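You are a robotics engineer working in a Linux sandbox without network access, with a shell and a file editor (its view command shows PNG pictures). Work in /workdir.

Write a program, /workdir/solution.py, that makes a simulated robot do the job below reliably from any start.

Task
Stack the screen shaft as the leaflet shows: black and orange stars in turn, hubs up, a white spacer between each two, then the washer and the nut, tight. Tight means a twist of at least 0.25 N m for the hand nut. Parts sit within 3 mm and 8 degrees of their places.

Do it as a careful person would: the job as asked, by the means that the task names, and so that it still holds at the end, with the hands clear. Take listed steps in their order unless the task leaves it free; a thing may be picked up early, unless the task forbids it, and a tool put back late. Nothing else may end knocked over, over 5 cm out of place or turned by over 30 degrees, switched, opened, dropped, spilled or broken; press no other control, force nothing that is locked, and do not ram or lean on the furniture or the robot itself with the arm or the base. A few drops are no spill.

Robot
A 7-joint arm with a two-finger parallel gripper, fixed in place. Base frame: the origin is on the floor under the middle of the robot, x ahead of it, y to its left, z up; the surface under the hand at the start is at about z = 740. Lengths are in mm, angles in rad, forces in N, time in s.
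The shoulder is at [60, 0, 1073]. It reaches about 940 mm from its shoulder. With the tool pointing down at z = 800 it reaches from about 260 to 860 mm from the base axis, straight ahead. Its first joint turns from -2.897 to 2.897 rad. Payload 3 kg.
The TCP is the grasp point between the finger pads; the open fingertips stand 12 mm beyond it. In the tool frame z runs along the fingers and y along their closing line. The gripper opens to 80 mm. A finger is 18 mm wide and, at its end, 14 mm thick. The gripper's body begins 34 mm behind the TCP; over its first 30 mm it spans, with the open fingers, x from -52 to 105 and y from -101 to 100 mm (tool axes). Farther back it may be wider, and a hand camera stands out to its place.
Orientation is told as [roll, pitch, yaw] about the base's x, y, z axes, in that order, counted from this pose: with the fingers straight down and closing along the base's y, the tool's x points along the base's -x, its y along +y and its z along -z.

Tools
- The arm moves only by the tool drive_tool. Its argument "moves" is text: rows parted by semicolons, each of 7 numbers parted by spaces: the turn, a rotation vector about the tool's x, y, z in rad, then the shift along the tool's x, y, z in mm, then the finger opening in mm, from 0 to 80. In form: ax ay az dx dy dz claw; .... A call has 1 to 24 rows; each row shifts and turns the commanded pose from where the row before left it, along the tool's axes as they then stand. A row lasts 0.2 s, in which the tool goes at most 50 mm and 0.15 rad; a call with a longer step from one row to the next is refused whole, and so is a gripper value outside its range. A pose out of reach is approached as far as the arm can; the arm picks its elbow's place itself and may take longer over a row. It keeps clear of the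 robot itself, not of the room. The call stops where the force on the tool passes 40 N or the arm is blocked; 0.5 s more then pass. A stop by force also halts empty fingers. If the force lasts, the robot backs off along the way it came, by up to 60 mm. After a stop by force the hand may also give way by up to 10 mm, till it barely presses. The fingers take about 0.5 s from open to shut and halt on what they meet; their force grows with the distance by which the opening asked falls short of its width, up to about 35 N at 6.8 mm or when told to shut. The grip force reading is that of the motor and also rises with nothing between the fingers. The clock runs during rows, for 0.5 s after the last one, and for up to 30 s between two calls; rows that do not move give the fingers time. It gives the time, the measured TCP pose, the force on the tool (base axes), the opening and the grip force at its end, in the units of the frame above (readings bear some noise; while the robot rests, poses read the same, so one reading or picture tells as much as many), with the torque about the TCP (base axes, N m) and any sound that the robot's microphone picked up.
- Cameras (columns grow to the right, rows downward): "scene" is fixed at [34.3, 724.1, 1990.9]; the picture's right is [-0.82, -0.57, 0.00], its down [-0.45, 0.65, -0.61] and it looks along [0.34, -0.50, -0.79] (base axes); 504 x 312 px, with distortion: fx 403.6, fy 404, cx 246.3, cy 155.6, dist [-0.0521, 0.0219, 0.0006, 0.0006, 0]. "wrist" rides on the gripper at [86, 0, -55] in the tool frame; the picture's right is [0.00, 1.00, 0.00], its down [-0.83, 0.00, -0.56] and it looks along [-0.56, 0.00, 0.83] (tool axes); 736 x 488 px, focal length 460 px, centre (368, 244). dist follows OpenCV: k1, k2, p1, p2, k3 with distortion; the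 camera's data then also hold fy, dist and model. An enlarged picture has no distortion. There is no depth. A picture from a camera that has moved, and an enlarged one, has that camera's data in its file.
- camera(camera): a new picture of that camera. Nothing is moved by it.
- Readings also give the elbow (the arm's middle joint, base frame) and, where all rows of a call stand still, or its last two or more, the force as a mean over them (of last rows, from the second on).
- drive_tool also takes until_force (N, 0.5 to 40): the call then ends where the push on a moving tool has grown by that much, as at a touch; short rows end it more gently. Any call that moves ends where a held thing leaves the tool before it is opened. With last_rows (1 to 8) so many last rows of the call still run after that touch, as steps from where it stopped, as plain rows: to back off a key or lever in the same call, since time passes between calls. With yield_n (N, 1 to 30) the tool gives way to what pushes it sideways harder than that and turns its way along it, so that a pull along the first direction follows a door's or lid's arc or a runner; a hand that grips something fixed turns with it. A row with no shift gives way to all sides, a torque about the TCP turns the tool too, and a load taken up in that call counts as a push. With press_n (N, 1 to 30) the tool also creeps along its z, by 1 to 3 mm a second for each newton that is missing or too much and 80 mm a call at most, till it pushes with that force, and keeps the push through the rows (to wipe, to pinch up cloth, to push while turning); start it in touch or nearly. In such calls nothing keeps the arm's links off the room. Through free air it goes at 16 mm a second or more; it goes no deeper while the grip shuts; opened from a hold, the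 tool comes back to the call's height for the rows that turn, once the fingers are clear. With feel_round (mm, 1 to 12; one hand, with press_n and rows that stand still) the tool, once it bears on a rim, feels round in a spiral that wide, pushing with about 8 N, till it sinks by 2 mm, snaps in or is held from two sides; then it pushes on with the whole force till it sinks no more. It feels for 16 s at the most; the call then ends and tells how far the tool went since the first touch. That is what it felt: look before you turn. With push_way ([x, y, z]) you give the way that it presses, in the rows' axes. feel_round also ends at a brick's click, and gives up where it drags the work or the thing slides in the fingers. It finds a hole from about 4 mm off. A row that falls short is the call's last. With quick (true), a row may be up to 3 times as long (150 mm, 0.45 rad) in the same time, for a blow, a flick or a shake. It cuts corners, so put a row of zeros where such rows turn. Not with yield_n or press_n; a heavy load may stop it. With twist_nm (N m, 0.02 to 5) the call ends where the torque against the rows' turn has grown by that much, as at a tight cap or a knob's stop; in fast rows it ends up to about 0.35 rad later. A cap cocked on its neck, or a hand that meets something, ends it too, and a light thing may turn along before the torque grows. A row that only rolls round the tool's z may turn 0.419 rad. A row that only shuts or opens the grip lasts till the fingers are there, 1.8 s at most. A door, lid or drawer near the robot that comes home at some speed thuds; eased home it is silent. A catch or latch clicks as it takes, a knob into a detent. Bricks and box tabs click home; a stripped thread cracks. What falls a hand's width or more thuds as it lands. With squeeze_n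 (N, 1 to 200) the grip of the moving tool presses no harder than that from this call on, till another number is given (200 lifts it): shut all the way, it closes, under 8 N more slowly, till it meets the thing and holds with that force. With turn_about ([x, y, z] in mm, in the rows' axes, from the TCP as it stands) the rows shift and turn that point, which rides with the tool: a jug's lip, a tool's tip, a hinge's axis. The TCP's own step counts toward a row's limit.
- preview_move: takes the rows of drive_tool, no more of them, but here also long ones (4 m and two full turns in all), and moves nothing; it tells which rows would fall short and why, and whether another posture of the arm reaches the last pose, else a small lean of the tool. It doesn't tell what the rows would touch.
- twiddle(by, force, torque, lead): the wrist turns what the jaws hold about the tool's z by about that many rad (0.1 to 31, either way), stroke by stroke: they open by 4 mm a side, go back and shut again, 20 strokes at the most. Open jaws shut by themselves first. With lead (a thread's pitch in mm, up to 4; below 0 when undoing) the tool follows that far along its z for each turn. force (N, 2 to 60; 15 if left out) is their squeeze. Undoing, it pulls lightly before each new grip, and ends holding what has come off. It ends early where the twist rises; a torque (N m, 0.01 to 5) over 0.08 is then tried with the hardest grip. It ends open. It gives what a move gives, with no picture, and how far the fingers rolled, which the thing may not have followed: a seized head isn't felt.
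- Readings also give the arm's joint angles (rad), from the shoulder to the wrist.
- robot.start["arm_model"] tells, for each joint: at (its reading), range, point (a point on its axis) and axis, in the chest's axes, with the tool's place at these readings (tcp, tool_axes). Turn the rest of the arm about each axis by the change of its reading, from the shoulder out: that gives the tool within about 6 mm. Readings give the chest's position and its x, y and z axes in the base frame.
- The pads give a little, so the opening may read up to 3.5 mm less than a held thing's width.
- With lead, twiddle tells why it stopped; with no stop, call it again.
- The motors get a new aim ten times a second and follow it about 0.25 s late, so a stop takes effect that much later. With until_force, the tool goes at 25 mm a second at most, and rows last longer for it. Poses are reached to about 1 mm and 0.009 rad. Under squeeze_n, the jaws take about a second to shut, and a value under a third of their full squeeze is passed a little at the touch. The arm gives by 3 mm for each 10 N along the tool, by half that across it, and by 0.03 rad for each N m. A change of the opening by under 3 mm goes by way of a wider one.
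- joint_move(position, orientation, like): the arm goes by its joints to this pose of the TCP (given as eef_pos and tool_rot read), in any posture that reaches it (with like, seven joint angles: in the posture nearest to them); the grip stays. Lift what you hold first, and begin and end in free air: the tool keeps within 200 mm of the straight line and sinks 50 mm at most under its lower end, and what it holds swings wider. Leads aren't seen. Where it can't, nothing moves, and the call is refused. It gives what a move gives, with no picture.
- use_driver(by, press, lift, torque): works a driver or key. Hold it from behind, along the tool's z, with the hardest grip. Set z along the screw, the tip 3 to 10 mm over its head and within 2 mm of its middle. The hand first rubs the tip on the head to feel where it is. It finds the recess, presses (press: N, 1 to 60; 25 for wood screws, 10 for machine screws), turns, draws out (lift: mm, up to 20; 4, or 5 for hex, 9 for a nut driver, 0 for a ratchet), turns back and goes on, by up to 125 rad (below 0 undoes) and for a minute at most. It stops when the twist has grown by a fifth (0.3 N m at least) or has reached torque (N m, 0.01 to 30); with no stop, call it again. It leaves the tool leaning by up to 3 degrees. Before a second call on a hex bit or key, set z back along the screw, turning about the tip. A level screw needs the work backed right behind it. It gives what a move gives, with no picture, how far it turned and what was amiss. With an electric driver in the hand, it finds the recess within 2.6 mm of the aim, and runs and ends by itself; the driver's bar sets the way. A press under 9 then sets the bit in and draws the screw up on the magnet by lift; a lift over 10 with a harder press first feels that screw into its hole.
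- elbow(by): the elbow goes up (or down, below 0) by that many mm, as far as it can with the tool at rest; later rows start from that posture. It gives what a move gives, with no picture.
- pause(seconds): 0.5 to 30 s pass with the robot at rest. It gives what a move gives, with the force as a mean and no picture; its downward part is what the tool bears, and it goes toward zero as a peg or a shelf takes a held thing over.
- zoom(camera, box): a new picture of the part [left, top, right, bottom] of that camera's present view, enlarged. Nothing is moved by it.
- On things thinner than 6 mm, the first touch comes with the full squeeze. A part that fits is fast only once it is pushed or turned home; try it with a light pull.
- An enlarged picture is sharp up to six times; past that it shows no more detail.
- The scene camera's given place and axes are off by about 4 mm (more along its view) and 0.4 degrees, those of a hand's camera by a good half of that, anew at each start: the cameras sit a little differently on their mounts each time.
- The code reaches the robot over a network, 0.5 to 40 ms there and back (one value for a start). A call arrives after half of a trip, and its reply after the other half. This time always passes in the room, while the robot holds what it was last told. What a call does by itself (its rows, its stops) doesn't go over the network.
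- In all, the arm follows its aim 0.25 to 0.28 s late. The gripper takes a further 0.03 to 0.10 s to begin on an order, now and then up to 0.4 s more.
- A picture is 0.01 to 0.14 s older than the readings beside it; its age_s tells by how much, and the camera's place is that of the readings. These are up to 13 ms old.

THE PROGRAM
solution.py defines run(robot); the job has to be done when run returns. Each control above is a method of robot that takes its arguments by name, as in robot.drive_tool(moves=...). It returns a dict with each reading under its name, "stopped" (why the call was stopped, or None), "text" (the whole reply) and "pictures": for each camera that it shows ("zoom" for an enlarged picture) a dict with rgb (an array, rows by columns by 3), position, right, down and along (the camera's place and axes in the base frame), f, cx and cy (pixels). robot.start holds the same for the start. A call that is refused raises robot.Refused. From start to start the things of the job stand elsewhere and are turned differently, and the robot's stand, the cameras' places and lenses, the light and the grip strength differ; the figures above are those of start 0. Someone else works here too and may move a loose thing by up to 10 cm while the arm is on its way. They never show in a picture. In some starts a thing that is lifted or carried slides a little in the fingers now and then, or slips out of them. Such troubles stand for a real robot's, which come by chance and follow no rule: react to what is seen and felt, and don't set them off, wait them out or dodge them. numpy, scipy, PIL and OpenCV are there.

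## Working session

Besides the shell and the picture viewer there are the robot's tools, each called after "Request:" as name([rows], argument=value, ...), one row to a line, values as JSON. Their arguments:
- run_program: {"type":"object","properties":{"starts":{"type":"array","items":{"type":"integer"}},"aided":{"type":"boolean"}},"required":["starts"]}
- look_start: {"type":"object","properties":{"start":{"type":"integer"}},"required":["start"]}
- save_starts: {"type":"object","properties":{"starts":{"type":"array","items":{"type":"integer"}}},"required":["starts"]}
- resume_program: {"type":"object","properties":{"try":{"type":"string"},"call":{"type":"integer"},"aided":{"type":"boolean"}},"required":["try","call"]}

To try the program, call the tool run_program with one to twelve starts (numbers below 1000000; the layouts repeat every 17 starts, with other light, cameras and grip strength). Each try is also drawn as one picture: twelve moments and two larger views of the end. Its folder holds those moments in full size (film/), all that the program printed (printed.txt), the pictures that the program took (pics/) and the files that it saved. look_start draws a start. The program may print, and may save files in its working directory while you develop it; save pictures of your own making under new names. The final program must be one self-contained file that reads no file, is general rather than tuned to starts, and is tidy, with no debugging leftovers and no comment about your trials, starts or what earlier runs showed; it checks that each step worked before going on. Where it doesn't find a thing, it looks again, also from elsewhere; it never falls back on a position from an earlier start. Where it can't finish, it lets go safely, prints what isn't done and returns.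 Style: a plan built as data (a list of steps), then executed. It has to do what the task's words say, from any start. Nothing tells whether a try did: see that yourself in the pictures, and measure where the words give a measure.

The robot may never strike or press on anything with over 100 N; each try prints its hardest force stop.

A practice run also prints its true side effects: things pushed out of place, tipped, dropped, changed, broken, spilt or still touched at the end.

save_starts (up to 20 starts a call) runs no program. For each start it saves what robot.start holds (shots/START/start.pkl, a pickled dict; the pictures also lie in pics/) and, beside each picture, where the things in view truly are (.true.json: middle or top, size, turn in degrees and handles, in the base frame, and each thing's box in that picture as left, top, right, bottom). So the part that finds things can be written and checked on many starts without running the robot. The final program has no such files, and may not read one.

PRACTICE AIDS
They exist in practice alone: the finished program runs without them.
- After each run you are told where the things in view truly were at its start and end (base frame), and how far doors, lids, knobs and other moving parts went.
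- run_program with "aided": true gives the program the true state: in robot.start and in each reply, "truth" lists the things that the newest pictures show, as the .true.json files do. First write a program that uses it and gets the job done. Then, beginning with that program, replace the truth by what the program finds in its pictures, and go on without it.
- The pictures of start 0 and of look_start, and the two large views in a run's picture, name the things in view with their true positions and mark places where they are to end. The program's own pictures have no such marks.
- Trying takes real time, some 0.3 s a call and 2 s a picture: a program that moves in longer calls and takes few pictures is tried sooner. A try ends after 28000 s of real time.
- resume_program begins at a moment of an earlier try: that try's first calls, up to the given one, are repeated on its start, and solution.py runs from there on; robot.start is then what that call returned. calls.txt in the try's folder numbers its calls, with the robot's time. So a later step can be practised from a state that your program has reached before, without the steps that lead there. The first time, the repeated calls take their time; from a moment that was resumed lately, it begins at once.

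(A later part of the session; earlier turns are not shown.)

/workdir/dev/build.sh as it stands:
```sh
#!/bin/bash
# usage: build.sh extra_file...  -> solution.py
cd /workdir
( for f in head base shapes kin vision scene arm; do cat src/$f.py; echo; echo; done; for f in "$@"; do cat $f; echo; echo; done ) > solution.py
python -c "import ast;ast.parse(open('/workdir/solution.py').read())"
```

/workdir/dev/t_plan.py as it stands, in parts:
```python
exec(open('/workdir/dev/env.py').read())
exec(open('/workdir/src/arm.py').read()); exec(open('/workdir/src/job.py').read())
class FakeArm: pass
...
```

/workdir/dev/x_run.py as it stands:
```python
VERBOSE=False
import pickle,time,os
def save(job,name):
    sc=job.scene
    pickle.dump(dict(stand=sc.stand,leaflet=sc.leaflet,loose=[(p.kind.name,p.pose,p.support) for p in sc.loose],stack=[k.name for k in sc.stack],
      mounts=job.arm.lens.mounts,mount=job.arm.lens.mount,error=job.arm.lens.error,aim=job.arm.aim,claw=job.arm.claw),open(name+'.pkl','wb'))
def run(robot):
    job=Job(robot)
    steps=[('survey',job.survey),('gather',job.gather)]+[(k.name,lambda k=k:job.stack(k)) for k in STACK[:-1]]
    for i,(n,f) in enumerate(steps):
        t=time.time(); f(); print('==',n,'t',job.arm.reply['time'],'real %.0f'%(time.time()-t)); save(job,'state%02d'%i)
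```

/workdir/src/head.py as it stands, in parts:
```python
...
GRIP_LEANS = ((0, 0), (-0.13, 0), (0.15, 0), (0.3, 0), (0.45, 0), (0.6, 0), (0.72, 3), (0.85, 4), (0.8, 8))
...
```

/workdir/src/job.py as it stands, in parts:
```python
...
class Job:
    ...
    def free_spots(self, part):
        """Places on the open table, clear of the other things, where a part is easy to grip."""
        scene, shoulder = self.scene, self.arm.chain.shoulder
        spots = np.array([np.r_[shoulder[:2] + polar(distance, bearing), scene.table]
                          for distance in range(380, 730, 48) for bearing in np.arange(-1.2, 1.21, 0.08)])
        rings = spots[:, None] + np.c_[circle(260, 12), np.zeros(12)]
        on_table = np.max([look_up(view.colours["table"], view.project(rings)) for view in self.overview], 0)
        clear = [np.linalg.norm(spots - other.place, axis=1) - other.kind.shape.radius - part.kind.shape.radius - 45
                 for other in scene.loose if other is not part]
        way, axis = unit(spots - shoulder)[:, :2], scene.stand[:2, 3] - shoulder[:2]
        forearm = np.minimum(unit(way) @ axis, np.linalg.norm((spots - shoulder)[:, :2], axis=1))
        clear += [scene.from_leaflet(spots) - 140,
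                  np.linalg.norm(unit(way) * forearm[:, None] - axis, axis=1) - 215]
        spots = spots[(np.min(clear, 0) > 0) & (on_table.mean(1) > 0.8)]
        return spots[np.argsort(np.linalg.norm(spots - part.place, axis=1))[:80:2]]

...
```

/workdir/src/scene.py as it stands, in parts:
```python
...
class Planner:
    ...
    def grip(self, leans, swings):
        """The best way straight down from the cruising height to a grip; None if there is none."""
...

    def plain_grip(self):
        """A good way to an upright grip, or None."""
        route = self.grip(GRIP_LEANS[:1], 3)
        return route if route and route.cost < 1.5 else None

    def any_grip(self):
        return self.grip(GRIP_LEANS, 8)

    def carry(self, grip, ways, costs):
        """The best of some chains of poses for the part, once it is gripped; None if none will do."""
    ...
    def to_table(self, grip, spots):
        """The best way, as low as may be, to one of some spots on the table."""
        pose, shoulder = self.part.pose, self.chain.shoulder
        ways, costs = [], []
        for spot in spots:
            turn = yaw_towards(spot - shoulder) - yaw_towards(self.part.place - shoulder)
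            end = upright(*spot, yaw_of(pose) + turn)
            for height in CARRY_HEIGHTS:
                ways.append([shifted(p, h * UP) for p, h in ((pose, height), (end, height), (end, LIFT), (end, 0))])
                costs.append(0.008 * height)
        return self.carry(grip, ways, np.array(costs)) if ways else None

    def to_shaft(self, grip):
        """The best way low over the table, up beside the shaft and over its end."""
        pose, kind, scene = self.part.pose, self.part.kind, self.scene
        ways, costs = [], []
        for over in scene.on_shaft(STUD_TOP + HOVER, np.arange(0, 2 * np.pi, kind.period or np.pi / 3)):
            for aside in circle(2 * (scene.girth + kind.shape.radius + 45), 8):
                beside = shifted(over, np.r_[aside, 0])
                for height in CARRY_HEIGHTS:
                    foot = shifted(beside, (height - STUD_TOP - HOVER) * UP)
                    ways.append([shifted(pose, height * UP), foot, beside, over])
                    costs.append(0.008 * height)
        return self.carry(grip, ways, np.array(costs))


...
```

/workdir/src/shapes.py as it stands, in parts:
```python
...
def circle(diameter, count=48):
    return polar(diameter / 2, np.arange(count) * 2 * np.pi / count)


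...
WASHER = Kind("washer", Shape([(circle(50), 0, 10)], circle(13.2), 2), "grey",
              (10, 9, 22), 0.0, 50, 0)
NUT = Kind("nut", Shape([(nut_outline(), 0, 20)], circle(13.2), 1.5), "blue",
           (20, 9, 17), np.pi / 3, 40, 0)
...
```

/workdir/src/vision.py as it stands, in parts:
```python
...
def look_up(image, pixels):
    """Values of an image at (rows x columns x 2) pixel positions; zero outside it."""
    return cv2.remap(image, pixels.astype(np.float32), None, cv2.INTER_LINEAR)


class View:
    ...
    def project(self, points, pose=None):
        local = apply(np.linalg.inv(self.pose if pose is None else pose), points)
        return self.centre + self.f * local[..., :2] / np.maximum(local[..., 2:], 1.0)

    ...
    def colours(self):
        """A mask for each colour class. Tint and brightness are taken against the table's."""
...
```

```bash
cd /workdir; python - <<'E'
def rep(a,b):
    global s
    assert s.count(a)>=1,a
    s=s.replace(a,b)
s=open('src/scene.py').read()
rep(s[s.index('    def plain_grip'):s.index('    def any_grip')],'''    def plain_grip(self):
        """A good way to a grip with which the part can go on the shaft, or None."""
        for leans in [GRIP_LEANS[:1]] + [GRIP_LEANS[1:5]] * (self.part.kind not in (WASHER, NUT)):
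            route = self.grip(leans, 3)
            if route and route.cost < 1.5:
                return route
        return None

''')
rep("circle(2 * (scene.girth + kind.shape.radius + 45), 8)","circle(2 * (scene.girth + 140), 8)")
rep("costs.append(0.008 * height)\n        return self.carry(grip, ways, np.array(costs)) if ways","costs.append(0.008 * height + 0.002 * np.linalg.norm(spot - self.scene.stand[:3, 3]))\n        return self.carry(grip, ways, np.array(costs)) if ways")
open('src/scene.py','w').write(s)
s=open('src/job.py').read()
rep("np.c_[circle(260, 12), np.zeros(12)]","np.c_[circle(300, 24), np.zeros(24)]")
rep('''        on_table = np.max([look_up(view.colours["table"], view.project(rings)) for view in self.overview], 0)
''','''        green, shown = (np.max([look_up(mask(view), view.project(rings)) for view in self.overview], 0)
                        for mask in (lambda view: view.colours["table"], lambda view: view.free))
''')
rep("(on_table.mean(1) > 0.8)","(green.sum(1) > 0.8 * shown.sum(1)) & (shown.mean(1) > 0.6)")
open('src/job.py','w').write(s)
E
dev/build.sh src/job.py dev/x_run.py
```

```text
(no output)
```

Request:
run_program(starts=[0,1])

```text
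start 0: the program crashed; ended at 169 s after 102 calls; force stops 0; side effects: screen star is still touched; picture: runs/011_start0/film.png
truly, at the start (base frame, mm): screen star middle [501.0, 127.0, 752.0], turned -73.0 degrees; star spacer middle [750.0, -174.0, 748.0], turned -60.0 degrees; screen star middle [514.0, -230.0, 752.0], turned -83.0 degrees; star spacer middle [667.0, -204.0, 748.0], turned -134.0 degrees; screen star middle [494.0, -434.0, 752.0], turned -90.0 degrees; star spacer middle [658.0, -349.0, 748.0], turned -57.0 degrees; screen star middle [533.0, 317.0, 752.0], turned -76.0 degrees; star spacer middle [787.0, -429.0, 748.0], turned -121.0 degrees; screen star middle [710.0, 180.0, 752.0], turned -40.0 degrees; end washer middle [721.0, -68.0, 745.0], turned -63.0 degrees; hand nut middle [763.0, 312.0, 750.0], turned -85.0 degrees
truly, at the end (base frame, mm): screen star middle [501.0, 127.0, 752.0], turned -73.0 degrees; star spacer middle [590.0, -50.0, 806.0], turned -90.0 degrees; screen star middle [514.0, -230.0, 752.0], turned -83.0 degrees; screen star middle [590.0, -50.0, 786.0], turned -90.0 degrees; star spacer middle [658.0, -349.0, 748.0], turned -57.0 degrees; screen star middle [590.0, -51.0, 944.0], turned -90.0 degrees; screen star middle [710.0, 180.0, 752.0], turned -40.0 degrees; hand nut middle [763.0, 312.0, 750.0], turned -85.0 degrees; leaflet middle [912.0, -12.0, 873.0], turned -90.0 degrees
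2]
   held black star [ 2.2  0.4 -1.9] [-0.3  1.1 -0.9] 0.77 45.3
   over, joints off [ 0.02  0.   -0.02 -0.    0.    0.   -0.  ]
   lower [ -0.2  -0.3 188.9] 188.88806882757808 [0.0, 1.3, -1.0]
   t 111.3 [590.8, -50.8, 953.3] [-0.004, -0.016, -0.005] F [-0.1, -0.2, 0.3] T [-0.01, 0.03, 0.0] w 63.2 None ['heard: thud']
   seat black star [-0.2  0.6  3. ] 0.74 0.7
== black star t 112.8 real 27
  fetch spacer [ 363. -367.] room 7.69 slack 0.55 swing 0 cost 0.00 yaw -0.11 lean -0.00 q [-0.86  0.48 -0.02  2.43  0.03  0.23 -0.8 ] 
      carry room 1.04 slack 0.41 cost 1.73 [[363.0, -367.0, 804.0], [363.0, -367.0, 804.0], [445.0, -195.0, 804.0], [445.0, -195.0, 1022.0], [590.0, -50.0, 1022.0]]
   look spacer [-1. -0.] 0.99
   look spacer [ 0.5 -0.3] 0.88
   gripped, joints off [-0.01  0.    0.01 -0.   -0.01  0.   -0.  ]
   held spacer [ 0.2  0.4 -0.7] [-0.2 -0.   0.1] 0.89 42.9
   over, joints off [ 0.04  0.   -0.04 -0.01 -0.    0.    0.  ]
   lower [  0.4  -0.6 201.4] 200.22055064886592 [0.1, -0.4, -0.3]
   seat spacer [0.1 0.4 0.6] 0.66 0.54
== spacer t 140.4 real 27
  fetch orange star [534. 319.] room 7.41 slack 0.89 swing 0 cost 0.00 yaw 1.30 lean 0.00 q [ 0.61  0.6  -0.02  2.1   0.03  0.43 -0.73] 
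      carry room 1.00 slack 0.82 cost 1.66 [[534.0, 319.0, 816.0], [534.0, 319.0, 816.0], [590.0, 156.0, 816.0], [590.0, 156.0, 1034.0], [590.0, -50.0, 1034.0]]
   look orange star [-0.5 -0.4] 0.87
   look orange star [0.3 0.9] 0.64
   gripped, joints off [-0.11 -0.    0.1   0.01 -0.14 -0.01  0.11]
   held orange star [ 1.7  0.6 -1.6] [-0.3  0.8 -1.2] 0.7 44.5
   over, joints off [-0.18 -0.    0.18  0.   -0.   -0.    0.  ]
   lower [ -0.2  -0.5 194.1] 189.34458306107103 [-1.3, -0.2, -1.4]
Traceback (most recent call last):
  File "solution.py", line 1272, in run
    t=time.time(); f(); print('==',n,'t',job.arm.reply['time'],'real %.0f'%(time.time()-t)); save(job,'state%02d'%i)
                   ~^^
  File "solution.py", line 1270, in <lambda>
    steps=[('survey',job.survey),('gather',job.gather)]+[(k.name,lambda k=k:job.stack(k)) for k in STACK[:-1]]
                                                                            ~~~~~~~~~^^^
  File "solution.py", line 1253, in stack
    raise Trouble('did not go on')
<run_path>.Trouble: did not go on

start 1: the program crashed; ended at 197 s after 119 calls; force stops 0; side effects: screen star is still touched; picture: runs/011_start1/film.png
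truly, at the start (base frame, mm): screen star middle [420.0, 165.0, 752.0], turned -85.0 degrees; star spacer middle [729.0, -102.0, 748.0], turned -57.0 degrees; screen star middle [540.0, -190.0, 752.0], turned -55.0 degrees; star spacer middle [679.0, -221.0, 748.0], turned -101.0 degrees; screen star middle [469.0, -373.0, 752.0], turned -102.0 degrees; star spacer middle [699.0, -300.0, 748.0], turned -161.0 degrees; screen star middle [478.0, 374.0, 752.0], turned -83.0 degrees; star spacer middle [623.0, -392.0, 748.0], turned -116.0 degrees; screen star middle [701.0, 249.0, 752.0], turned -11.0 degrees; end washer middle [735.0, 66.0, 745.0], turned -94.0 degrees; hand nut middle [798.0, 364.0, 750.0], turned -93.0 degrees
truly, at the end (base frame, mm): screen star middle [420.0, 165.0, 752.0], turned -85.0 degrees; star spacer middle [590.0, 0.0, 806.0], turned -91.0 degrees; screen star middle [540.0, -190.0, 752.0], turned -55.0 degrees; screen star middle [590.0, 0.0, 786.0], turned -90.0 degrees; screen star middle [592.0, 2.0, 966.0], turned -89.0 degrees; star spacer middle [623.0, -392.0, 748.0], turned -116.0 degrees; screen star middle [701.0, 249.0, 752.0], turned -11.0 degrees; end washer middle [602.0, 472.0, 745.0], turned -58.0 degrees; hand nut middle [336.0, 390.0, 750.0], turned -64.0 degrees; leaflet middle [881.0, -91.0, 873.0], turned -92.0 degrees
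   lower [ -0.2   0.3 188.8] 189.39566668494854 [-0.5, 0.0, -1.4]
   t 146.1 [592.5, 0.8, 952.7] [-0.01, -0.023, 0.173] F [0.0, -0.1, -0.1] T [0.03, -0.01, 0.0] w 63.1 None ['heard: thud']
   seat black star [-0.9  0.   3.6] 0.75 0.71
== black star t 147.7 real 30
  fetch spacer [ 403. -256.] room 6.10 slack 0.40 swing 0 cost 0.00 yaw 0.09 lean -0.00 q [-0.61  0.42 -0.02  2.58  0.06  0.14 -0.77] 
      carry room 1.04 slack 0.34 cost 1.62 [[403.0, -256.0, 804.0], [403.0, -256.0, 804.0], [445.0, -145.0, 804.0], [445.0, -145.0, 1022.0], [590.0, 0.0, 1022.0]]
   look spacer [1.2 1.6] 0.99
   look spacer [0.7 0.1] 0.93
   gripped, joints off [ 0.04 -0.   -0.02  0.01  0.05 -0.01 -0.01]
   held spacer [ 0.2  0.3 -1.5] [-0.4 -1.3 -1.3] 0.94 43.1
   over, joints off [ 0.01 -0.   -0.01  0.01  0.   -0.    0.  ]
   lower [1.000e-01 4.000e-01 1.997e+02] 200.80673110356042 [0.1, -1.2, -0.3]
   t 171.7 [588.1, 1.2, 952.1] [-0.009, 0.017, -0.003] F [0.5, 0.9, -0.9] T [-0.01, -0.01, 0.0] w 62.0 None ['heard: thud']
   seat spacer [-0.5 -0.1  1.5] 0.68 0.54
== spacer t 173.2 real 26
  fetch orange star [478. 376.] room 8.79 slack 0.86 swing 0 cost 0.00 yaw 1.51 lean 0.00 q [ 0.77  0.59 -0.03  2.14  0.04  0.42 -0.81] 
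      carry room 1.00 slack 0.85 cost 1.75 [[478.0, 376.0, 816.0], [478.0, 376.0, 816.0], [590.0, 206.0, 816.0], [590.0, 206.0, 1034.0], [590.0, 0.0, 1034.0]]
   look orange star [-0.1 -1. ] 0.81
   look orange star [0.1 0.7] 0.62
   gripped, joints off [-0.01 -0.    0.01 -0.   -0.02  0.01  0.03]
   held orange star [ 2.1  0.2 -2.4] [-0.1  0.4 -1. ] 0.75 44.7
   over, joints off [-0.06  0.    0.07 -0.   -0.   -0.    0.  ]
   lower [  1.8   1.1 217.1] 188.8143349667995 [-0.9, -0.1, -0.3]
Traceback (most recent call last):
  File "solution.py", line 1272, in run
    t=time.time(); f(); print('==',n,'t',job.arm.reply['time'],'real %.0f'%(time.time()-t)); save(job,'state%02d'%i)
                   ~^^
  File "solution.py", line 1270, in <lambda>
    steps=[('survey',job.survey),('gather',job.gather)]+[(k.name,lambda k=k:job.stack(k)) for k in STACK[:-1]]
                                                                            ~~~~~~~~~^^^
  File "solution.py", line 1253, in stack
    raise Trouble('did not go on')
<run_path>.Trouble: did not go on
```

```bash
cd /workdir
for s in 0 1; do grep -v "^ *carry\|fetch" runs/011_start$s/printed.txt | head -48 | cut -c1-190 | grep "held\|look\|==\|stand\| t "; done; ls runs/011_start0/pics | grep png | tr '\n' ' '; cat runs/011_start0/pics/$(ls runs/011_start0/pics | grep json | tail -1)
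```

```text
stand [590.21 -49.63 739.6 ] 0.38 lens [-0.   1.  -2.4] bl 0.86 bl 0.89 bl 0.92 or 0.94 or 0.96 sp 0.99 sp 0.99 sp 0.99 sp 0.99 nu 0.96 wa 0.84
== survey t 26.7 real 39
   look washer [0.7 0.1] 0.97
   look washer [0.3 0.1] 0.89
   held washer [ 0.7  0.2 -0.5] [ 0.2 -0.  -0.4] 0.95 48.1
   look spacer [1.1 0.2] 0.99
   look spacer [0.3 0.2] 0.98
   held spacer [-0.4  0.2 -0.1] [ 0.6 -1.2 -1. ] 0.87 42.8
== gather t 85.2 real 56
   look black star [1.6 0.2] 0.8
   look black star [0.8 0. ] 0.59
   held black star [ 2.2  0.4 -1.9] [-0.3  1.1 -0.9] 0.77 45.3
   t 111.3 [590.8, -50.8, 953.3] [-0.004, -0.016, -0.005] F [-0.1, -0.2, 0.3] T [-0.01, 0.03, 0.0] w 63.2 None ['heard: thud']
== black star t 112.8 real 27
   look spacer [-1. -0.] 0.99
   look spacer [ 0.5 -0.3] 0.88
   held spacer [ 0.2  0.4 -0.7] [-0.2 -0.   0.1] 0.89 42.9
== spacer t 140.4 real 27
   look orange star [-0.5 -0.4] 0.87
   look orange star [0.3 0.9] 0.64
   held orange star [ 1.7  0.6 -1.6] [-0.3  0.8 -1.2] 0.7 44.5
    t=time.time(); f(); print('==',n,'t',job.arm.reply['time'],'real %.0f'%(time.time()-t)); save(job,'state%02d'%i)
stand [5.9000e+02 1.7000e-01 7.3971e+02] 0.97 lens [ 0.3  0.6 -1.4] bl 0.91 bl 0.91 bl 0.90 or 0.95 or 0.96 sp 0.99 sp 0.99 sp 0.99 sp 0.99 wa 0.83 nu 0.96
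== survey t 26.2 real 38
   look washer [-0.3 -0.3] 0.92
   look washer [ 0.5 -0.1] 0.79
   held washer [ 1.3  0.1 -1.7] [0.  0.2 1.2] 0.92 49.6
   look nut [-1.5 -1.2] 0.96
   look nut [-0.7 -0.2] 0.96
   held nut [-3.9 -0.   0.9] [-0.2 -4.2 -0. ] 0.89 39.5
   look spacer [-1.3 -0.1] 0.99
   look spacer [-0.3 -0.3] 0.99
   held spacer [ 0.9 -0.4  0.5] [-3.4 -1.5  4.8] 0.99 42.2
== gather t 118.2 real 83
   look black star [0.6 1.1] 0.81
   look black star [ 1.3 -0.1] 0.63
   held black star [ 3.3  0.3 -2.3] [-0.6  1.2 -1. ] 0.79 44.7
   t 146.1 [592.5, 0.8, 952.7] [-0.01, -0.023, 0.173] F [0.0, -0.1, -0.1] T [0.03, -0.01, 0.0] w 63.1 None ['heard: thud']
== black star t 147.7 real 30
   look spacer [1.2 1.6] 0.99
   look spacer [0.7 0.1] 0.93
   held spacer [ 0.2  0.3 -1.5] [-0.4 -1.3 -1.3] 0.94 43.1
   t 171.7 [588.1, 1.2, 952.1] [-0.009, 0.017, -0.003] F [0.5, 0.9, -0.9] T [-0.01, -0.01, 0.0] w 62.0 None ['heard: thud']
== spacer t 173.2 real 26
   look orange star [-0.1 -1. ] 0.81
   look orange star [0.1 0.7] 0.62
   held orange star [ 2.1  0.2 -2.4] [-0.1  0.4 -1. ] 0.75 44.7
000_scene.png 000_wrist.png 002_wrist.png 004_wrist.png 007_wrist.png 010_wrist.png 012_wrist.png 015_wrist.png 019_wrist.png 021_wrist.png 031_wrist.png 040_wrist.png 042_wrist.png 052_wrist.png 060_wrist.png 063_wrist.png 074_wrist.png 080_wrist.png 085_wrist.png 087_wrist.png 098_wrist.png 103_wrist.png 108_wrist.png 110_wrist.png 121_wrist.png {"position": [547.3, -123.6, 1088.8], "right": [-0.868, 0.4966, -0.0014], "down": [0.4098, 0.7178, 0.5629], "along": [0.2806, 0.488, -0.8265], "f": 459.7, "cx": 368.0, "cy": 244.0, "age_s": 0.041}
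```

```bash
cd /workdir; ls; ls src dev runs; wc -l src/*; cat dev/build.sh; cat src/head.py src/base.py src/shapes.py
```

```text
dev
pics
runs
shots
solution.py
src
start0
dev:
black.png
build.sh
env.py
geo.py
geo2.py
lib0.py
lib1.py
m_scene0.png
m_scene1.png
m_wrist0.png
m_wrist1.png
mont.py
orange.png
ov.py
starfit.py
t1.py
t2.py
t3.py
t4.py
t5.py
t_cal.py
t_opt.py
t_plan.py
t_survey.py
v1.png
v2.png
x_run.py
x_survey.py

runs:
002_start1
003_start0
004_start0
005_start0
006_start0
007_start0
007_start1
007_start2
007_start3
007_start4
007_start5
007_start6
007_start7
007_start8
008_start5
009_start10
009_start11
009_start12
009_start13
009_start14
009_start15
009_start16
009_start9
010_start0
011_start0
011_start1

src:
arm.py
base.py
head.py
job.py
kin.py
scene.py
shapes.py
vision.py
   70 src/arm.py
   67 src/base.py
   19 src/head.py
  283 src/job.py
  110 src/kin.py
  220 src/scene.py
  110 src/shapes.py
  366 src/vision.py
 1245 total
#!/bin/bash
# usage: build.sh extra_file...  -> solution.py
cd /workdir
( for f in head base shapes kin vision scene arm; do cat src/$f.py; echo; echo; done; for f in "$@"; do cat $f; echo; echo; done ) > solution.py
python -c "import ast;ast.parse(open('/workdir/solution.py').read())"
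from copy import copy
from dataclasses import dataclass
from functools import cached_property

import cv2
import numpy as np
from scipy.spatial.transform import Rotation

WORKSPACE = (200.0, 1100.0, -800.0, 800.0)  # where parts are looked for: x from, to, y from, to
SURE = 0.62                                 # the share of a part's edges that has to be seen
TABLE = 740.0                               # the table's height, until it is measured
CRUISE = 350.0                              # over the table: the tool clears everything here
FINGERTIP, FINGER_WIDTH = 12.0, 18.0
OPEN = 80.0
LEAST_ROOM = 0.25
GRIP_LEANS = ((0, 0), (-0.13, 0), (0.15, 0), (0.3, 0), (0.45, 0), (0.6, 0), (0.72, 3), (0.85, 4), (0.8, 8))
GAP, PALM = 18.0, 34.0
LIFT, HOVER = 50.0, 25.0
CARRY_HEIGHTS = (LIFT, 140.0, 280.0)
# ---------------------------------------------------------------- poses

DOWN = np.diag([-1.0, 1.0, -1.0])  # the tool's axes at roll = pitch = yaw = 0
UP = np.array([0.0, 0.0, 1.0])


def unit(v):
    return v / np.linalg.norm(v, axis=-1, keepdims=True)


def wrap(angle, period=2 * np.pi):
    return (angle + period / 2) % period - period / 2


def rotation(vector):
    return Rotation.from_rotvec(vector).as_matrix()


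def frame(turn, place):
    """4 x 4 poses from rotations and places."""
    turn, place = np.asarray(turn, float), np.asarray(place, float)
    out = np.zeros(np.broadcast_shapes(turn.shape[:-2], place.shape[:-1]) + (4, 4))
    out[..., :3, :3], out[..., :3, 3], out[..., 3, 3] = turn, place, 1
    return out


def upright(x, y, z, yaw=0.0):
    x, y, z, yaw = np.broadcast_arrays(x, y, z, yaw)
    return frame(rotation(yaw[..., None] * UP), np.stack([x, y, z], -1))


def tool_pose(place, yaw=0.0, lean=0.0):
    """The tool pointing down, leaning about its closing line (above 0: camera side up)."""
    angles = np.stack(np.broadcast_arrays(lean, yaw), -1)
    return frame(Rotation.from_euler("yz", angles).as_matrix() @ DOWN, place)


def shifted(pose, by):
    out = pose.copy()
    out[..., :3, 3] += by
    return out


def apply(pose, points):
    return points @ np.swapaxes(pose[..., :3, :3], -1, -2) + pose[..., None, :3, 3]


def yaw_of(pose):
    """The heading of a pose's y axis, counted from the base's y."""
    return np.arctan2(-pose[..., 0, 1], pose[..., 1, 1])


def yaw_towards(way):
    return np.arctan2(way[..., 1], way[..., 0])


def pose_error(pose, goal):
    """The shift (m) and the turn (rad) from poses to goals, in base axes."""
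    turn = goal[..., :3, :3] @ np.swapaxes(pose[..., :3, :3], -1, -2)
    shift = (goal[..., :3, 3] - pose[..., :3, 3]) / 1000
    return np.concatenate([shift, Rotation.from_matrix(turn).as_rotvec()], -1)


def between(a, b, share):
    """The pose that share of the way from a to b."""
    error = pose_error(a, b) * share
    return frame(rotation(error[..., 3:]) @ a[..., :3, :3], a[..., :3, 3] + 1000 * error[..., :3])
# ---------------------------------------------------------------- the things

def polar(radius, angle):
    return np.stack([radius * np.cos(angle), radius * np.sin(angle)], -1)


def circle(diameter, count=48):
    return polar(diameter / 2, np.arange(count) * 2 * np.pi / count)


def rectangle(depth, width):
    return np.array([(1, 1), (-1, 1), (-1, -1), (1, -1)]) * (depth / 2, width / 2)


def star_outline(phase):
    """Eight bent arms; the phase (degrees) sets them against the square hole."""
    radius, angle = np.array([(30.8, -13.6), (44.3, -0.2), (55.9, 12.1), (65.1, 25.8), (65.6, 27.3),
                              (64.8, 28.9), (62.9, 29.5), (61.5, 28.9), (50.4, 18.7), (39.4, 13.8),
                              (30.9, 14.7), (30.9, 23.0)]).T
    return np.vstack([polar(radius, np.radians(angle + phase + 45 * k)) for k in range(8)])


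def nut_outline():
    angle = np.arange(72) * np.pi / 36
    return polar(20.7 + 2.1 * np.cos(6 * angle), angle)


class Shape:
    """Upright prisms (outline, bottom, top), a hole through them, and points on their edges."""

    CELL = 0.5

    def __init__(self, prisms, hole=None, gap=2.5, posts=()):
        self.height = max(top for _, _, top in prisms)
        self.radius = max(np.linalg.norm(outline, axis=1).max() for outline, _, _ in prisms)
        rims = [(outline, top, 1.0) for outline, _, top in prisms] + [(prisms[0][0], 0, 0.3)]
        if hole is not None:
            rims += [(hole, self.height, 1.5), (hole, 0, 0.3)]
        edges = [self._along(outline, z, gap) for outline, z, _ in rims]
        weights = [np.full(e.shape[1], rim[2]) for e, rim in zip(edges, rims)]
        for outline, bottom, top in posts:
            points = np.array([(x, y, z) for x, y in outline for z in np.arange(bottom, top, 2 * gap)])
            edges.append(np.stack([points, np.tile(UP, (len(points), 1))]))
            weights.append(np.ones(len(points)))
        self.points, self.tangents = np.concatenate(edges, 1)
        self.weights = np.concatenate(weights)
        self.middle = int(self.radius / self.CELL) + 4
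        self.relief = np.zeros((2 * self.middle + 1,) * 2, np.float32)
        for outline, _, top in prisms + ([] if hole is None else [(hole, 0, 0)]):
            corners = np.round((outline / self.CELL + self.middle) * 16).astype(np.int32)
            cv2.fillPoly(self.relief, [corners], float(top), shift=4)
        self.relief = cv2.erode(self.relief, np.ones((3, 3)))

    @staticmethod
    def _along(outline, z, gap):
        steps = np.roll(outline, -1, 0) - outline
        lengths = np.linalg.norm(steps, axis=1)
        ends = np.cumsum(lengths)
        count = max(24, int(ends[-1] / gap) // 4 * 4)
        at = (np.arange(count) + 0.5) * ends[-1] / count
        k = np.searchsorted(ends, at)
        tangents = unit(steps[k])
        points = outline[k] + tangents * (at - ends[k] + lengths[k])[:, None]
        return np.stack([np.c_[points, np.full(count, z)], np.c_[tangents, np.zeros(count)]])

    def exposed(self, eye):
        """Which edge points the thing itself does not hide from an eye (in its own frame)."""
        rays = eye - self.points
        rays /= np.abs(rays[:, 2:])
        rise = np.arange(1.0, self.height + 1, 1.5)
        path = self.points[:, None] + rays[:, None] * rise[:, None]
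        cells = np.clip(np.round(path[..., :2] / self.CELL + self.middle), 0, 2 * self.middle)
        cells = cells.astype(int)
        inside = (path[..., 2] > 0) & (path[..., 2] < self.relief[cells[..., 1], cells[..., 0]])
        return ~inside.any(1)


@dataclass(frozen=True)
class Kind:
    """A sort of part, as it lies on the table."""
    name: str
    shape: Shape
    colour: str       # its class in a picture
    face: tuple       # height, inner and outer radius of a ring that shows this colour
    period: float     # the turn after which it looks the same
    width: float      # between the pads
    shoulder: float   # the fingertips have to stay above this height


def star(name, phase):
    shape = Shape([(star_outline(phase), 0, 12), (circle(45), 12, 24)], rectangle(23.2, 23.2))
    return Kind(name + " star", shape, name, (16, 19, 28), np.pi / 2, 45, 12)


BLACK, ORANGE = star("black", 0.0), star("orange", -22.5)
SPACER = Kind("spacer", Shape([(circle(44), 0, 16)], rectangle(23.2, 23.2), 2), "white",
              (16, 15, 20), np.pi / 2, 44, 0)
WASHER = Kind("washer", Shape([(circle(50), 0, 10)], circle(13.2), 2), "grey",
              (10, 9, 22), 0.0, 50, 0)
NUT = Kind("nut", Shape([(nut_outline(), 0, 20)], circle(13.2), 1.5), "blue",
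           (20, 9, 17), np.pi / 3, 40, 0)
KINDS = (BLACK, ORANGE, SPACER, WASHER, NUT)

COLLAR, SQUARE_TOP, STUD_TOP = 34.0, 217.0, 243.5  # heights on the shaft, over the table
SQUARE = (rectangle(22, 22), COLLAR, SQUARE_TOP - 3.5)
STAND = Shape([(rectangle(99.5, 149.5), 0, 8), (circle(57), 8, COLLAR), SQUARE,
               (circle(10.4), SQUARE_TOP, STUD_TOP)], posts=[SQUARE])
LEAFLET_WIDTH, LEAFLET_DEPTH = 418.0, 198.0
LEAFLET_FOOT, LEAFLET_TOP = np.array([0.0, 8.0]), np.array([148.0, 267.0])  # (behind, above)
PLATE = np.array([50.0, 75.0, 12.0])  # half depth, half width and height, with its screws
```

```bash
cd /workdir; cat src/vision.py
```

```text
# ---------------------------------------------------------------- seeing

TINTS = {"table": (0.0, 0.0), "grey": (0.2, 0.16), "orange": (0.7, -0.3), "blue": (-0.1, 0.45)}


HELD_SPREAD = np.array([2, 1, 2, 0.01, 0.03, 0.03])


def camera_pose(picture):
    axes = np.column_stack([picture["right"], picture["down"], picture["along"]])
    return frame(Rotation.from_matrix(axes).as_matrix(), picture["position"])


def look_up(image, pixels):
    """Values of an image at (rows x columns x 2) pixel positions; zero outside it."""
    return cv2.remap(image, pixels.astype(np.float32), None, cv2.INTER_LINEAR)


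class View:
    """A picture from the hand camera. Its lens holds the camera's place on the tool."""

    def __init__(self, picture, lens, opening):
        self.given, self.lens = camera_pose(picture), lens
        self.f, self.centre = picture["f"], np.array([picture["cx"], picture["cy"]]) - 0.5
        self.rgb = picture["rgb"].astype(np.float32)
        self.free = self._beside_fingers(opening)
        self.contrasts = {}

    @property
    def pose(self):
        return self.given @ self.lens.error

    @property
    def tool(self):
        return self.given @ np.linalg.inv(self.lens.mount)

    def project(self, points, pose=None):
        local = apply(np.linalg.inv(self.pose if pose is None else pose), points)
        return self.centre + self.f * local[..., :2] / np.maximum(local[..., 2:], 1.0)

    def scale(self, point):
        """Pixels per mm at a point."""
        return self.f / max(20.0, (point - self.pose[:3, 3]) @ self.pose[:3, 2])

    def _beside_fingers(self, opening):
        free = np.zeros(self.rgb.shape[:2], np.float32)
        free[3:-3, 3:-3] = 1
        for side in (-1, 1):
            for sections in (((13, 11, 16), (-12, 12, 18)), ((-8, 12, 18), (-34, 13, 32))):
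                corners = [(x, side * (opening / 2 + y), z) for z, half, thick in sections
                           for x in (-half, half) for y in (-1.5, thick)]
                pixels = self.project(np.array(corners), self.lens.mount @ self.lens.error)
                cv2.fillConvexPoly(free, cv2.convexHull(pixels.astype(np.int32)), 0.0)
        return free

    @cached_property
    def colours(self):
        """A mask for each colour class. Tint and brightness are taken against the table's."""
        log = np.log(cv2.GaussianBlur(self.rgb, (0, 0), 0.7) + 5)
        tint, light = log[..., ::2] - log[..., 1:2], log.mean(2)
        green = (tint.max(2) < -0.05) & (tint.sum(2) < -0.2) & (self.free > 0)
        if green.sum() < 500:
            green = self.free > 0
        tint -= np.median(tint[green], 0)
        light -= np.percentile(light[green], 60)
        nearest = np.argmin([np.linalg.norm(tint - t, axis=2) for t in TINTS.values()], 0)
        masks = {name: nearest == k for k, name in enumerate(TINTS)}
        masks["white"] = masks["grey"] & (light > 0.2)
        masks["black"] = masks["grey"] & (light < 0.05)
        return {name: mask * self.free for name, mask in masks.items()}

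    def ground_grid(self, z, area, cell):
        """The points of a level plane over an area (x0, x1, y0, y1), and their pixels."""
        x, y = np.meshgrid(np.arange(*area[:2], cell), np.arange(*area[2:], cell))
        points = np.stack([x, y, np.full_like(x, z)], -1)
        return points, self.project(points)

    def contrast(self, blur):
        """The tensor (xx, xy, yy) of relative colour change, at a blur in pixels."""
        blur = 2 ** (round(2 * np.log2(max(blur, 0.7))) / 2)
        if blur not in self.contrasts:
            log = np.log(cv2.GaussianBlur(self.rgb, (0, 0), blur) + 10)
            dy, dx = (2.5 * blur * d for d in np.gradient(log, axis=(0, 1)))
            tensor = np.stack([(dx * dx).sum(2), (dx * dy).sum(2), (dy * dy).sum(2)], -1)
            self.contrasts[blur] = (tensor * self.free[..., None]).astype(np.float32)
        return self.contrasts[blur]

    def outline(self, shape, pose, chosen):
        """Pixels and picture normals of chosen edge points, for one pose or many."""
        points, tangents = shape.points[chosen], shape.tangents[chosen]
        pixels = self.project(apply(pose, points))
        along = self.project(apply(pose, points + 0.2 * tangents)) - pixels
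        along /= np.linalg.norm(along, axis=-1, keepdims=True) + 1e-9
        return pixels, along[..., ::-1] * (1, -1)

    def in_sight(self, shape, pose):
        """Which edge points of a thing this picture can show."""
        eye = (np.linalg.inv(pose) @ self.pose)[:3, 3]
        pixels = self.project(apply(pose, shape.points))
        return shape.exposed(eye) & (look_up(self.free, pixels[None])[0] > 0.99)


class Lens:
    """The hand camera's given place on the tool, and the error of that place."""

    def __init__(self):
        self.mounts, self.mount, self.error = [], np.eye(4), np.eye(4)

    def note(self, tool, picture):
        self.mounts.append(np.linalg.inv(tool) @ camera_pose(picture))
        mean = np.mean(self.mounts, 0)
        self.mount = frame(Rotation.from_matrix(mean[:3, :3]).as_matrix(), mean[:3, 3])


def nudged(pose, by, about=None):
    """A pose after a shift and a turn (six numbers) in its own frame, or in another one."""
    move = frame(rotation(by[..., 3:]), by[..., :3])
    return pose @ move if about is None else about @ move @ np.linalg.inv(about) @ pose


def search(view, shape, pose, reach, count=2000, about=None):
    """The pose within a reach (six half ranges) whose upper edges lie best on the picture's."""
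    random = np.random.default_rng(0)
    upper = np.flatnonzero(shape.weights >= 1)
    upper = upper[::1 + len(upper) // 150]
    scale = view.scale(pose[:3, 3])
    best = np.zeros((1, 6))
    for share, blur, keep in ((1.0, 1.4, 12), (0.2, 0.9, 6), (0.07, 0.5, 1)):
        tries = best[np.arange(count) % len(best)]
        tries[len(best):] += share * reach * random.uniform(-1, 1, (count - len(best), 6))
        pixels, normals = view.outline(shape, nudged(pose, tries, about), upper)
        xx, xy, yy = np.moveaxis(look_up(view.contrast(blur * scale), pixels), -1, 0)
        nx, ny = np.moveaxis(normals, -1, 0)
        across = np.maximum(0, nx * nx * xx + 2 * nx * ny * xy + ny * ny * yy)
        strength = np.sqrt(np.maximum(0, 3 * across - 2 * (xx + yy)))
        score = strength / (strength + 0.3) @ shape.weights[upper]
        best = tries[np.argsort(-score)[:keep]]
        count = max(400, count // 3)
    return nudged(pose, best[0], about)


class Match:
    """For each visible edge point of a thing, the edge beside it in a picture."""

    def __init__(self, view, shape, pose, reach):
        self.view = view
        seen = view.in_sight(shape, pose)
        self.share = seen[shape.weights >= 1].mean()
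        self.points, self.rank = shape.points[seen], shape.weights[seen]
        self.normals, self.places, self.weights = np.zeros((0, 2)), np.zeros(0), np.zeros(0)
        if seen.any():
            self._find_edges(*view.outline(shape, pose, seen), reach)

    def _find_edges(self, pixels, normals, reach):
        offsets = np.arange(-reach - 1.5, reach + 1.6, 0.5)
        lines = pixels[:, None] + offsets[:, None] * normals[:, None]
        sideways = normals[:, None, ::-1] * (1, -1)
        profile = sum(look_up(self.view.rgb, lines + k * sideways) for k in (-1, 0, 1)) / 3
        change = np.linalg.norm(profile[:, 4:] - profile[:, :-4], axis=2)
        relative = change / (np.linalg.norm(profile[:, 4:] + profile[:, :-4], axis=2) / 2 + 15)
        left, mid, right = change[:, :-2], change[:, 1:-1], change[:, 2:]
        offsets, relative = offsets[3:-3], relative[:, 1:-1]
        merit = ((mid >= left) & (mid > right)) * relative * np.exp(-(offsets / reach) ** 2)
        k = np.arange(len(pixels)), merit.argmax(1)
        between_samples = 0.25 * (right - left)[k] / np.maximum((2 * mid - left - right)[k], 1e-6)
        strength = relative[k] * (merit[k] > 0)
        self.normals = normals
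        self.places = (pixels * normals).sum(1) + offsets[k[1]] + np.clip(between_samples, -1, 1)
        self.weights = strength ** 2 / (strength ** 2 + 0.08 ** 2)

    def misfit(self, pose, camera=None):
        """Pixels from the model's edges to the picture's."""
        pixels = self.view.project(apply(pose, self.points), camera)
        return (pixels * self.normals).sum(1) - self.places

    def support(self, pose):
        """The share of the visible upper edges that the picture bears out."""
        upper = self.rank >= 1
        close = np.abs(self.misfit(pose)) < 0.9 + 0.2 * self.view.scale(pose[:3, 3])
        return float((self.weights * close)[upper].mean()) if upper.sum() > 12 else 0.0


def least_misfit(misfit, weights, spread, tolerance, rounds=4):
    """Robust least squares about zero, with a prior spread for each unknown (0: fixed)."""
    free = np.flatnonzero(spread)
    x = np.zeros(len(spread))
    now = misfit(x)
    steps = 0.01 * np.diag(spread)[free]
    slopes = np.array([(misfit(step) - now) / 0.01 for step in steps])
    for _ in range(rounds):
        left = now + x[free] @ slopes
        trust = slopes * weights / (1 + (left / tolerance) ** 2)
        x[free] = -np.linalg.solve(trust @ slopes.T + np.eye(len(free)), trust @ now)
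    return x * spread


def refine(views, shape, pose, spread, about=None):
    """Fit a thing's edges to pictures. Returns its pose and how well the best one bears it out."""
    for mm, tolerance in ((1.5, 1.5), (1.0, 1.0), (0.5, 0.6), (0.5, 0.6)):
        matches = [Match(v, shape, pose, max(2.0, mm * v.scale(pose[:3, 3]))) for v in views]
        weights = np.concatenate([m.weights * m.rank for m in matches])
        if weights.sum() < 5:
            return pose, 0.0
        pose = nudged(pose, least_misfit(
            lambda x: np.concatenate([m.misfit(nudged(pose, x, about)) for m in matches]),
            weights, spread, tolerance), about)
    return pose, max(m.support(pose) * min(1.0, m.share / 0.35) for m in matches)


def level(shift, turn):
    """Six half ranges for a thing that lies flat."""
    return np.array([shift, shift, 0, 0, 0, turn])


def fit_lying(view, kind, pose, shift=10.0):
    """The pose of a part that lies flat near a pose, at any turn, and its support."""
    pose = search(view, kind.shape, pose, level(shift, kind.period / 2))
    turns = (0, np.pi / 4) if kind.shoulder else (0,)  # a star's arms leave the hole's turn open
    spread = level(3, 0.1 if kind.period else 0)
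    fits = [refine([view], kind.shape, pose @ upright(0, 0, 0, t), spread) for t in turns]
    pose, support = max(fits, key=lambda fit: fit[1])
    return pose, support * (shows_face(view, kind, pose) > 0.6)


def fit_held(view, kind, grasp):
    """The pose in the tool frame of a part between the pads, near a former one, and its support."""
    tool, turn = view.tool, 0.2 if kind.period else 0
    near = refine([view], kind.shape, search(view, kind.shape, tool @ grasp,
                  np.array([2, 1.5, 2, 0.01, 0.03, turn / 4]), 1000, tool), HELD_SPREAD, tool)
    if near[1] < 0.75:
        far = refine([view], kind.shape, search(view, kind.shape, tool @ grasp,
                     np.array([12, 1.5, 12, 0.02, 0.4, turn]), 20000, tool), HELD_SPREAD, tool)
        near = far if far[1] > near[1] + 0.05 else near
    return np.linalg.inv(tool) @ near[0], near[1]


def ring_share(mask, known, inner, outer, cell):
    """For each cell, the share of a ring round it that a mask covers, of what is known."""
    span = np.arange(-int(outer / cell), int(outer / cell) + 1) * cell
    radius = np.hypot(*np.meshgrid(span, span))
    ring = ((radius >= inner) & (radius <= outer)).astype(np.float32)
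    covered, seen = (cv2.filter2D(m, -1, ring / ring.sum()) for m in (mask, known))
    return covered / np.maximum(seen, 0.75)


def peaks(score, points, least, apart):
    """The points of a score's highest peaks, no two of them close together."""
    score, found = score.copy(), []
    while score.max() > least and len(found) < 8:
        found.append(points[np.unravel_index(score.argmax(), score.shape)])
        score[np.linalg.norm(points - found[-1], axis=-1) < apart] = 0
    return found


def spots_like(view, kind, table, area, cell=2.5):
    """Places on the table where a picture shows the colour and size of a kind of part."""
    height, inner, outer = kind.face
    points, pixels = view.ground_grid(table + height, area, cell)
    own, green, known = (look_up(m, pixels) for m in
                         (view.colours[kind.colour], view.colours["table"], view.free))
    rim = kind.shape.radius
    score = ring_share(own, known, inner, outer, cell)
    score *= 1 - ring_share(own, known, rim + 5, rim + 14, cell)
    score *= ring_share(green, known, rim + 2, rim + 20, cell) > 0.3
    return [upright(x, y, table) for x, y, _ in peaks(score, points, 0.45, rim)]


def shows_face(view, kind, pose):
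    """How much of a part's top has its colour."""
    ring = np.c_[circle(36), np.full(48, kind.shape.height)]
    pixels = view.project(apply(pose, ring))[None]
    return look_up(view.colours[kind.colour], pixels).sum() / max(look_up(view.free, pixels).sum(), 12)


def find_stand(views, table, cell=3.0):
    """The pose of the shaft's stand, from its blue plate; None if no picture shows it."""
    for view in views:
        points, pixels = view.ground_grid(table + 8, WORKSPACE, cell)
        blue, known = look_up(view.colours["blue"], pixels), look_up(view.free, pixels)
        green = look_up(view.colours["table"], pixels)
        score = ring_share(blue, known, 34, 50, cell) * (ring_share(green, known, 95, 115, cell) > 0.5)
        for x, y, _ in peaks(score, points, 0.45, 120):
            middle = points[(blue > 0.5) & (np.hypot(points[..., 0] - x, points[..., 1] - y) < 110)]
            pose = upright(*(middle.min(0) + middle.max(0))[:2] / 2, table)
            pose = search(view, STAND, pose, level(14, np.pi / 2), 8000)
            pose, support = refine([view], STAND, pose, level(3, 0.05))
            if support > 0.55:
                return pose
    return None


def find_leaflet(views, table):
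    """The pose of the middle of the leaflet's foot, x pointing behind it; None if not seen."""
    def sheet(across, up):
        behind, above = (LEAFLET_FOOT + np.outer(up, unit(LEAFLET_TOP - LEAFLET_FOOT))).T
        return np.c_[behind, across, above]

    def border(inset):
        foot, side = np.linspace(-195, 195, 21), np.linspace(15, 150, 8)
        return np.vstack([sheet(foot, np.full(21, inset))] + [
            sheet(np.full(8, s * (LEAFLET_WIDTH / 2 - inset)), side) for s in (-1, 1)])

    def score(poses, inset):
        total = 0
        for view in views:
            paper = view.colours["white"] - view.colours["table"]
            inner, outer = (look_up(paper, view.project(apply(poses, border(d)))) for d in (inset, -inset))
            total = total + (inner - outer).mean(1)
        return total

    centres = []
    for view in views:
        points, pixels = view.ground_grid(table + 60, (300, 1400, -900, 900), 8.0)
        white = cv2.blur(look_up(view.colours["white"], pixels), (15, 15))
        centres += peaks(white, points, 0.6, 150)
    if not centres:
        return None
    random = np.random.default_rng(0)
    best = np.array([(x, y, np.arctan2(y, x) / 2) for x, y, _ in centres])
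    for reach, inset in (((150, 200, 0.8), 30), ((40, 60, 0.15), 14), ((12, 20, 0.05), 6), ((4, 6, 0.02), 3)):
        tries = best[np.arange(6000) % len(best)] + random.uniform(-1, 1, (6000, 3)) * reach
        scores = score(upright(tries[:, 0], tries[:, 1], table, tries[:, 2]), inset)
        best = tries[np.argsort(-scores)[:15]]
    x, y, yaw = best.mean(0)
    return upright(x, y, table, yaw) if scores.max() > 0.9 else None


def sightings(view, shape, pose, heights):
    """Pixels (height, column, row) at which a picture shows points on the axis of a thing."""
    if view.in_sight(shape, pose)[shape.weights >= 1].mean() < 0.45:
        return []
    tilt = 0.015 * (len(heights) > 1)
    pose = search(view, shape, pose, np.array([8, 8, 0, tilt, tilt, 0.01]), 2000 if tilt else 500)
    pose, support = refine([view], shape, pose, np.array([3, 3, 4, tilt, tilt, 0.02]))
    pixels = view.project(apply(pose, np.outer(heights, UP)))
    shown = look_up(view.free, pixels[None])[0] > 0.99
    return list(np.c_[heights, pixels][shown]) if support > 0.6 else []


def calibrate(lens, views, things):
    """Fit the camera's error, the table's height and the things' places to all pictures.

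    A thing is a shape, its pose and the heights of its marks. Returns the new poses."""
    seen = [(k, n, *sighting) for k, thing in enumerate(things) for n, view in enumerate(views)
            for sighting in sightings(view, *thing)]
    thing, picture = np.array(seen, int)[:, :2].T
    marks, pixels = np.array(seen)[:, 2, None, None] * UP, np.array(seen)[:, 3:]
    poses, given = np.array([pose for _, pose, _ in things]), np.array([view.given for view in views])
    spread = np.concatenate([(2.5, 2.5, 2.5, 0.005, 0.005, 0.005, 1.0)] + [(10, 10)] * len(things)
                            + [(0.3, 0.3, 0.3, 0.001, 0.001, 0.001)] * len(views))

    def unpack(x):
        moves, sways = np.split(x[7:], [2 * len(things)])
        error = nudged(lens.error, x[:6])
        placed = shifted(poses, np.c_[moves.reshape(-1, 2), np.full(len(things), x[6])])
        return error, placed, nudged(given @ error, sways.reshape(-1, 6))

    def misfit(x):
        _, placed, cameras = unpack(x)
        shown = views[0].project(apply(placed[thing], marks), cameras[picture])
        return (shown[:, 0] - pixels).ravel()

    x = least_misfit(misfit, np.full(2 * len(seen), 6.0), spread, 0.8, 12)
    r=misfit(x); print('   calib n',len(seen),'mad %.2f max %.1f'%(np.median(abs(r)),abs(r).max()), r.reshape(-1,2)[thing==0].round(1).tolist())  #DBG
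    lens.error, poses, _ = unpack(x)
    return poses
```

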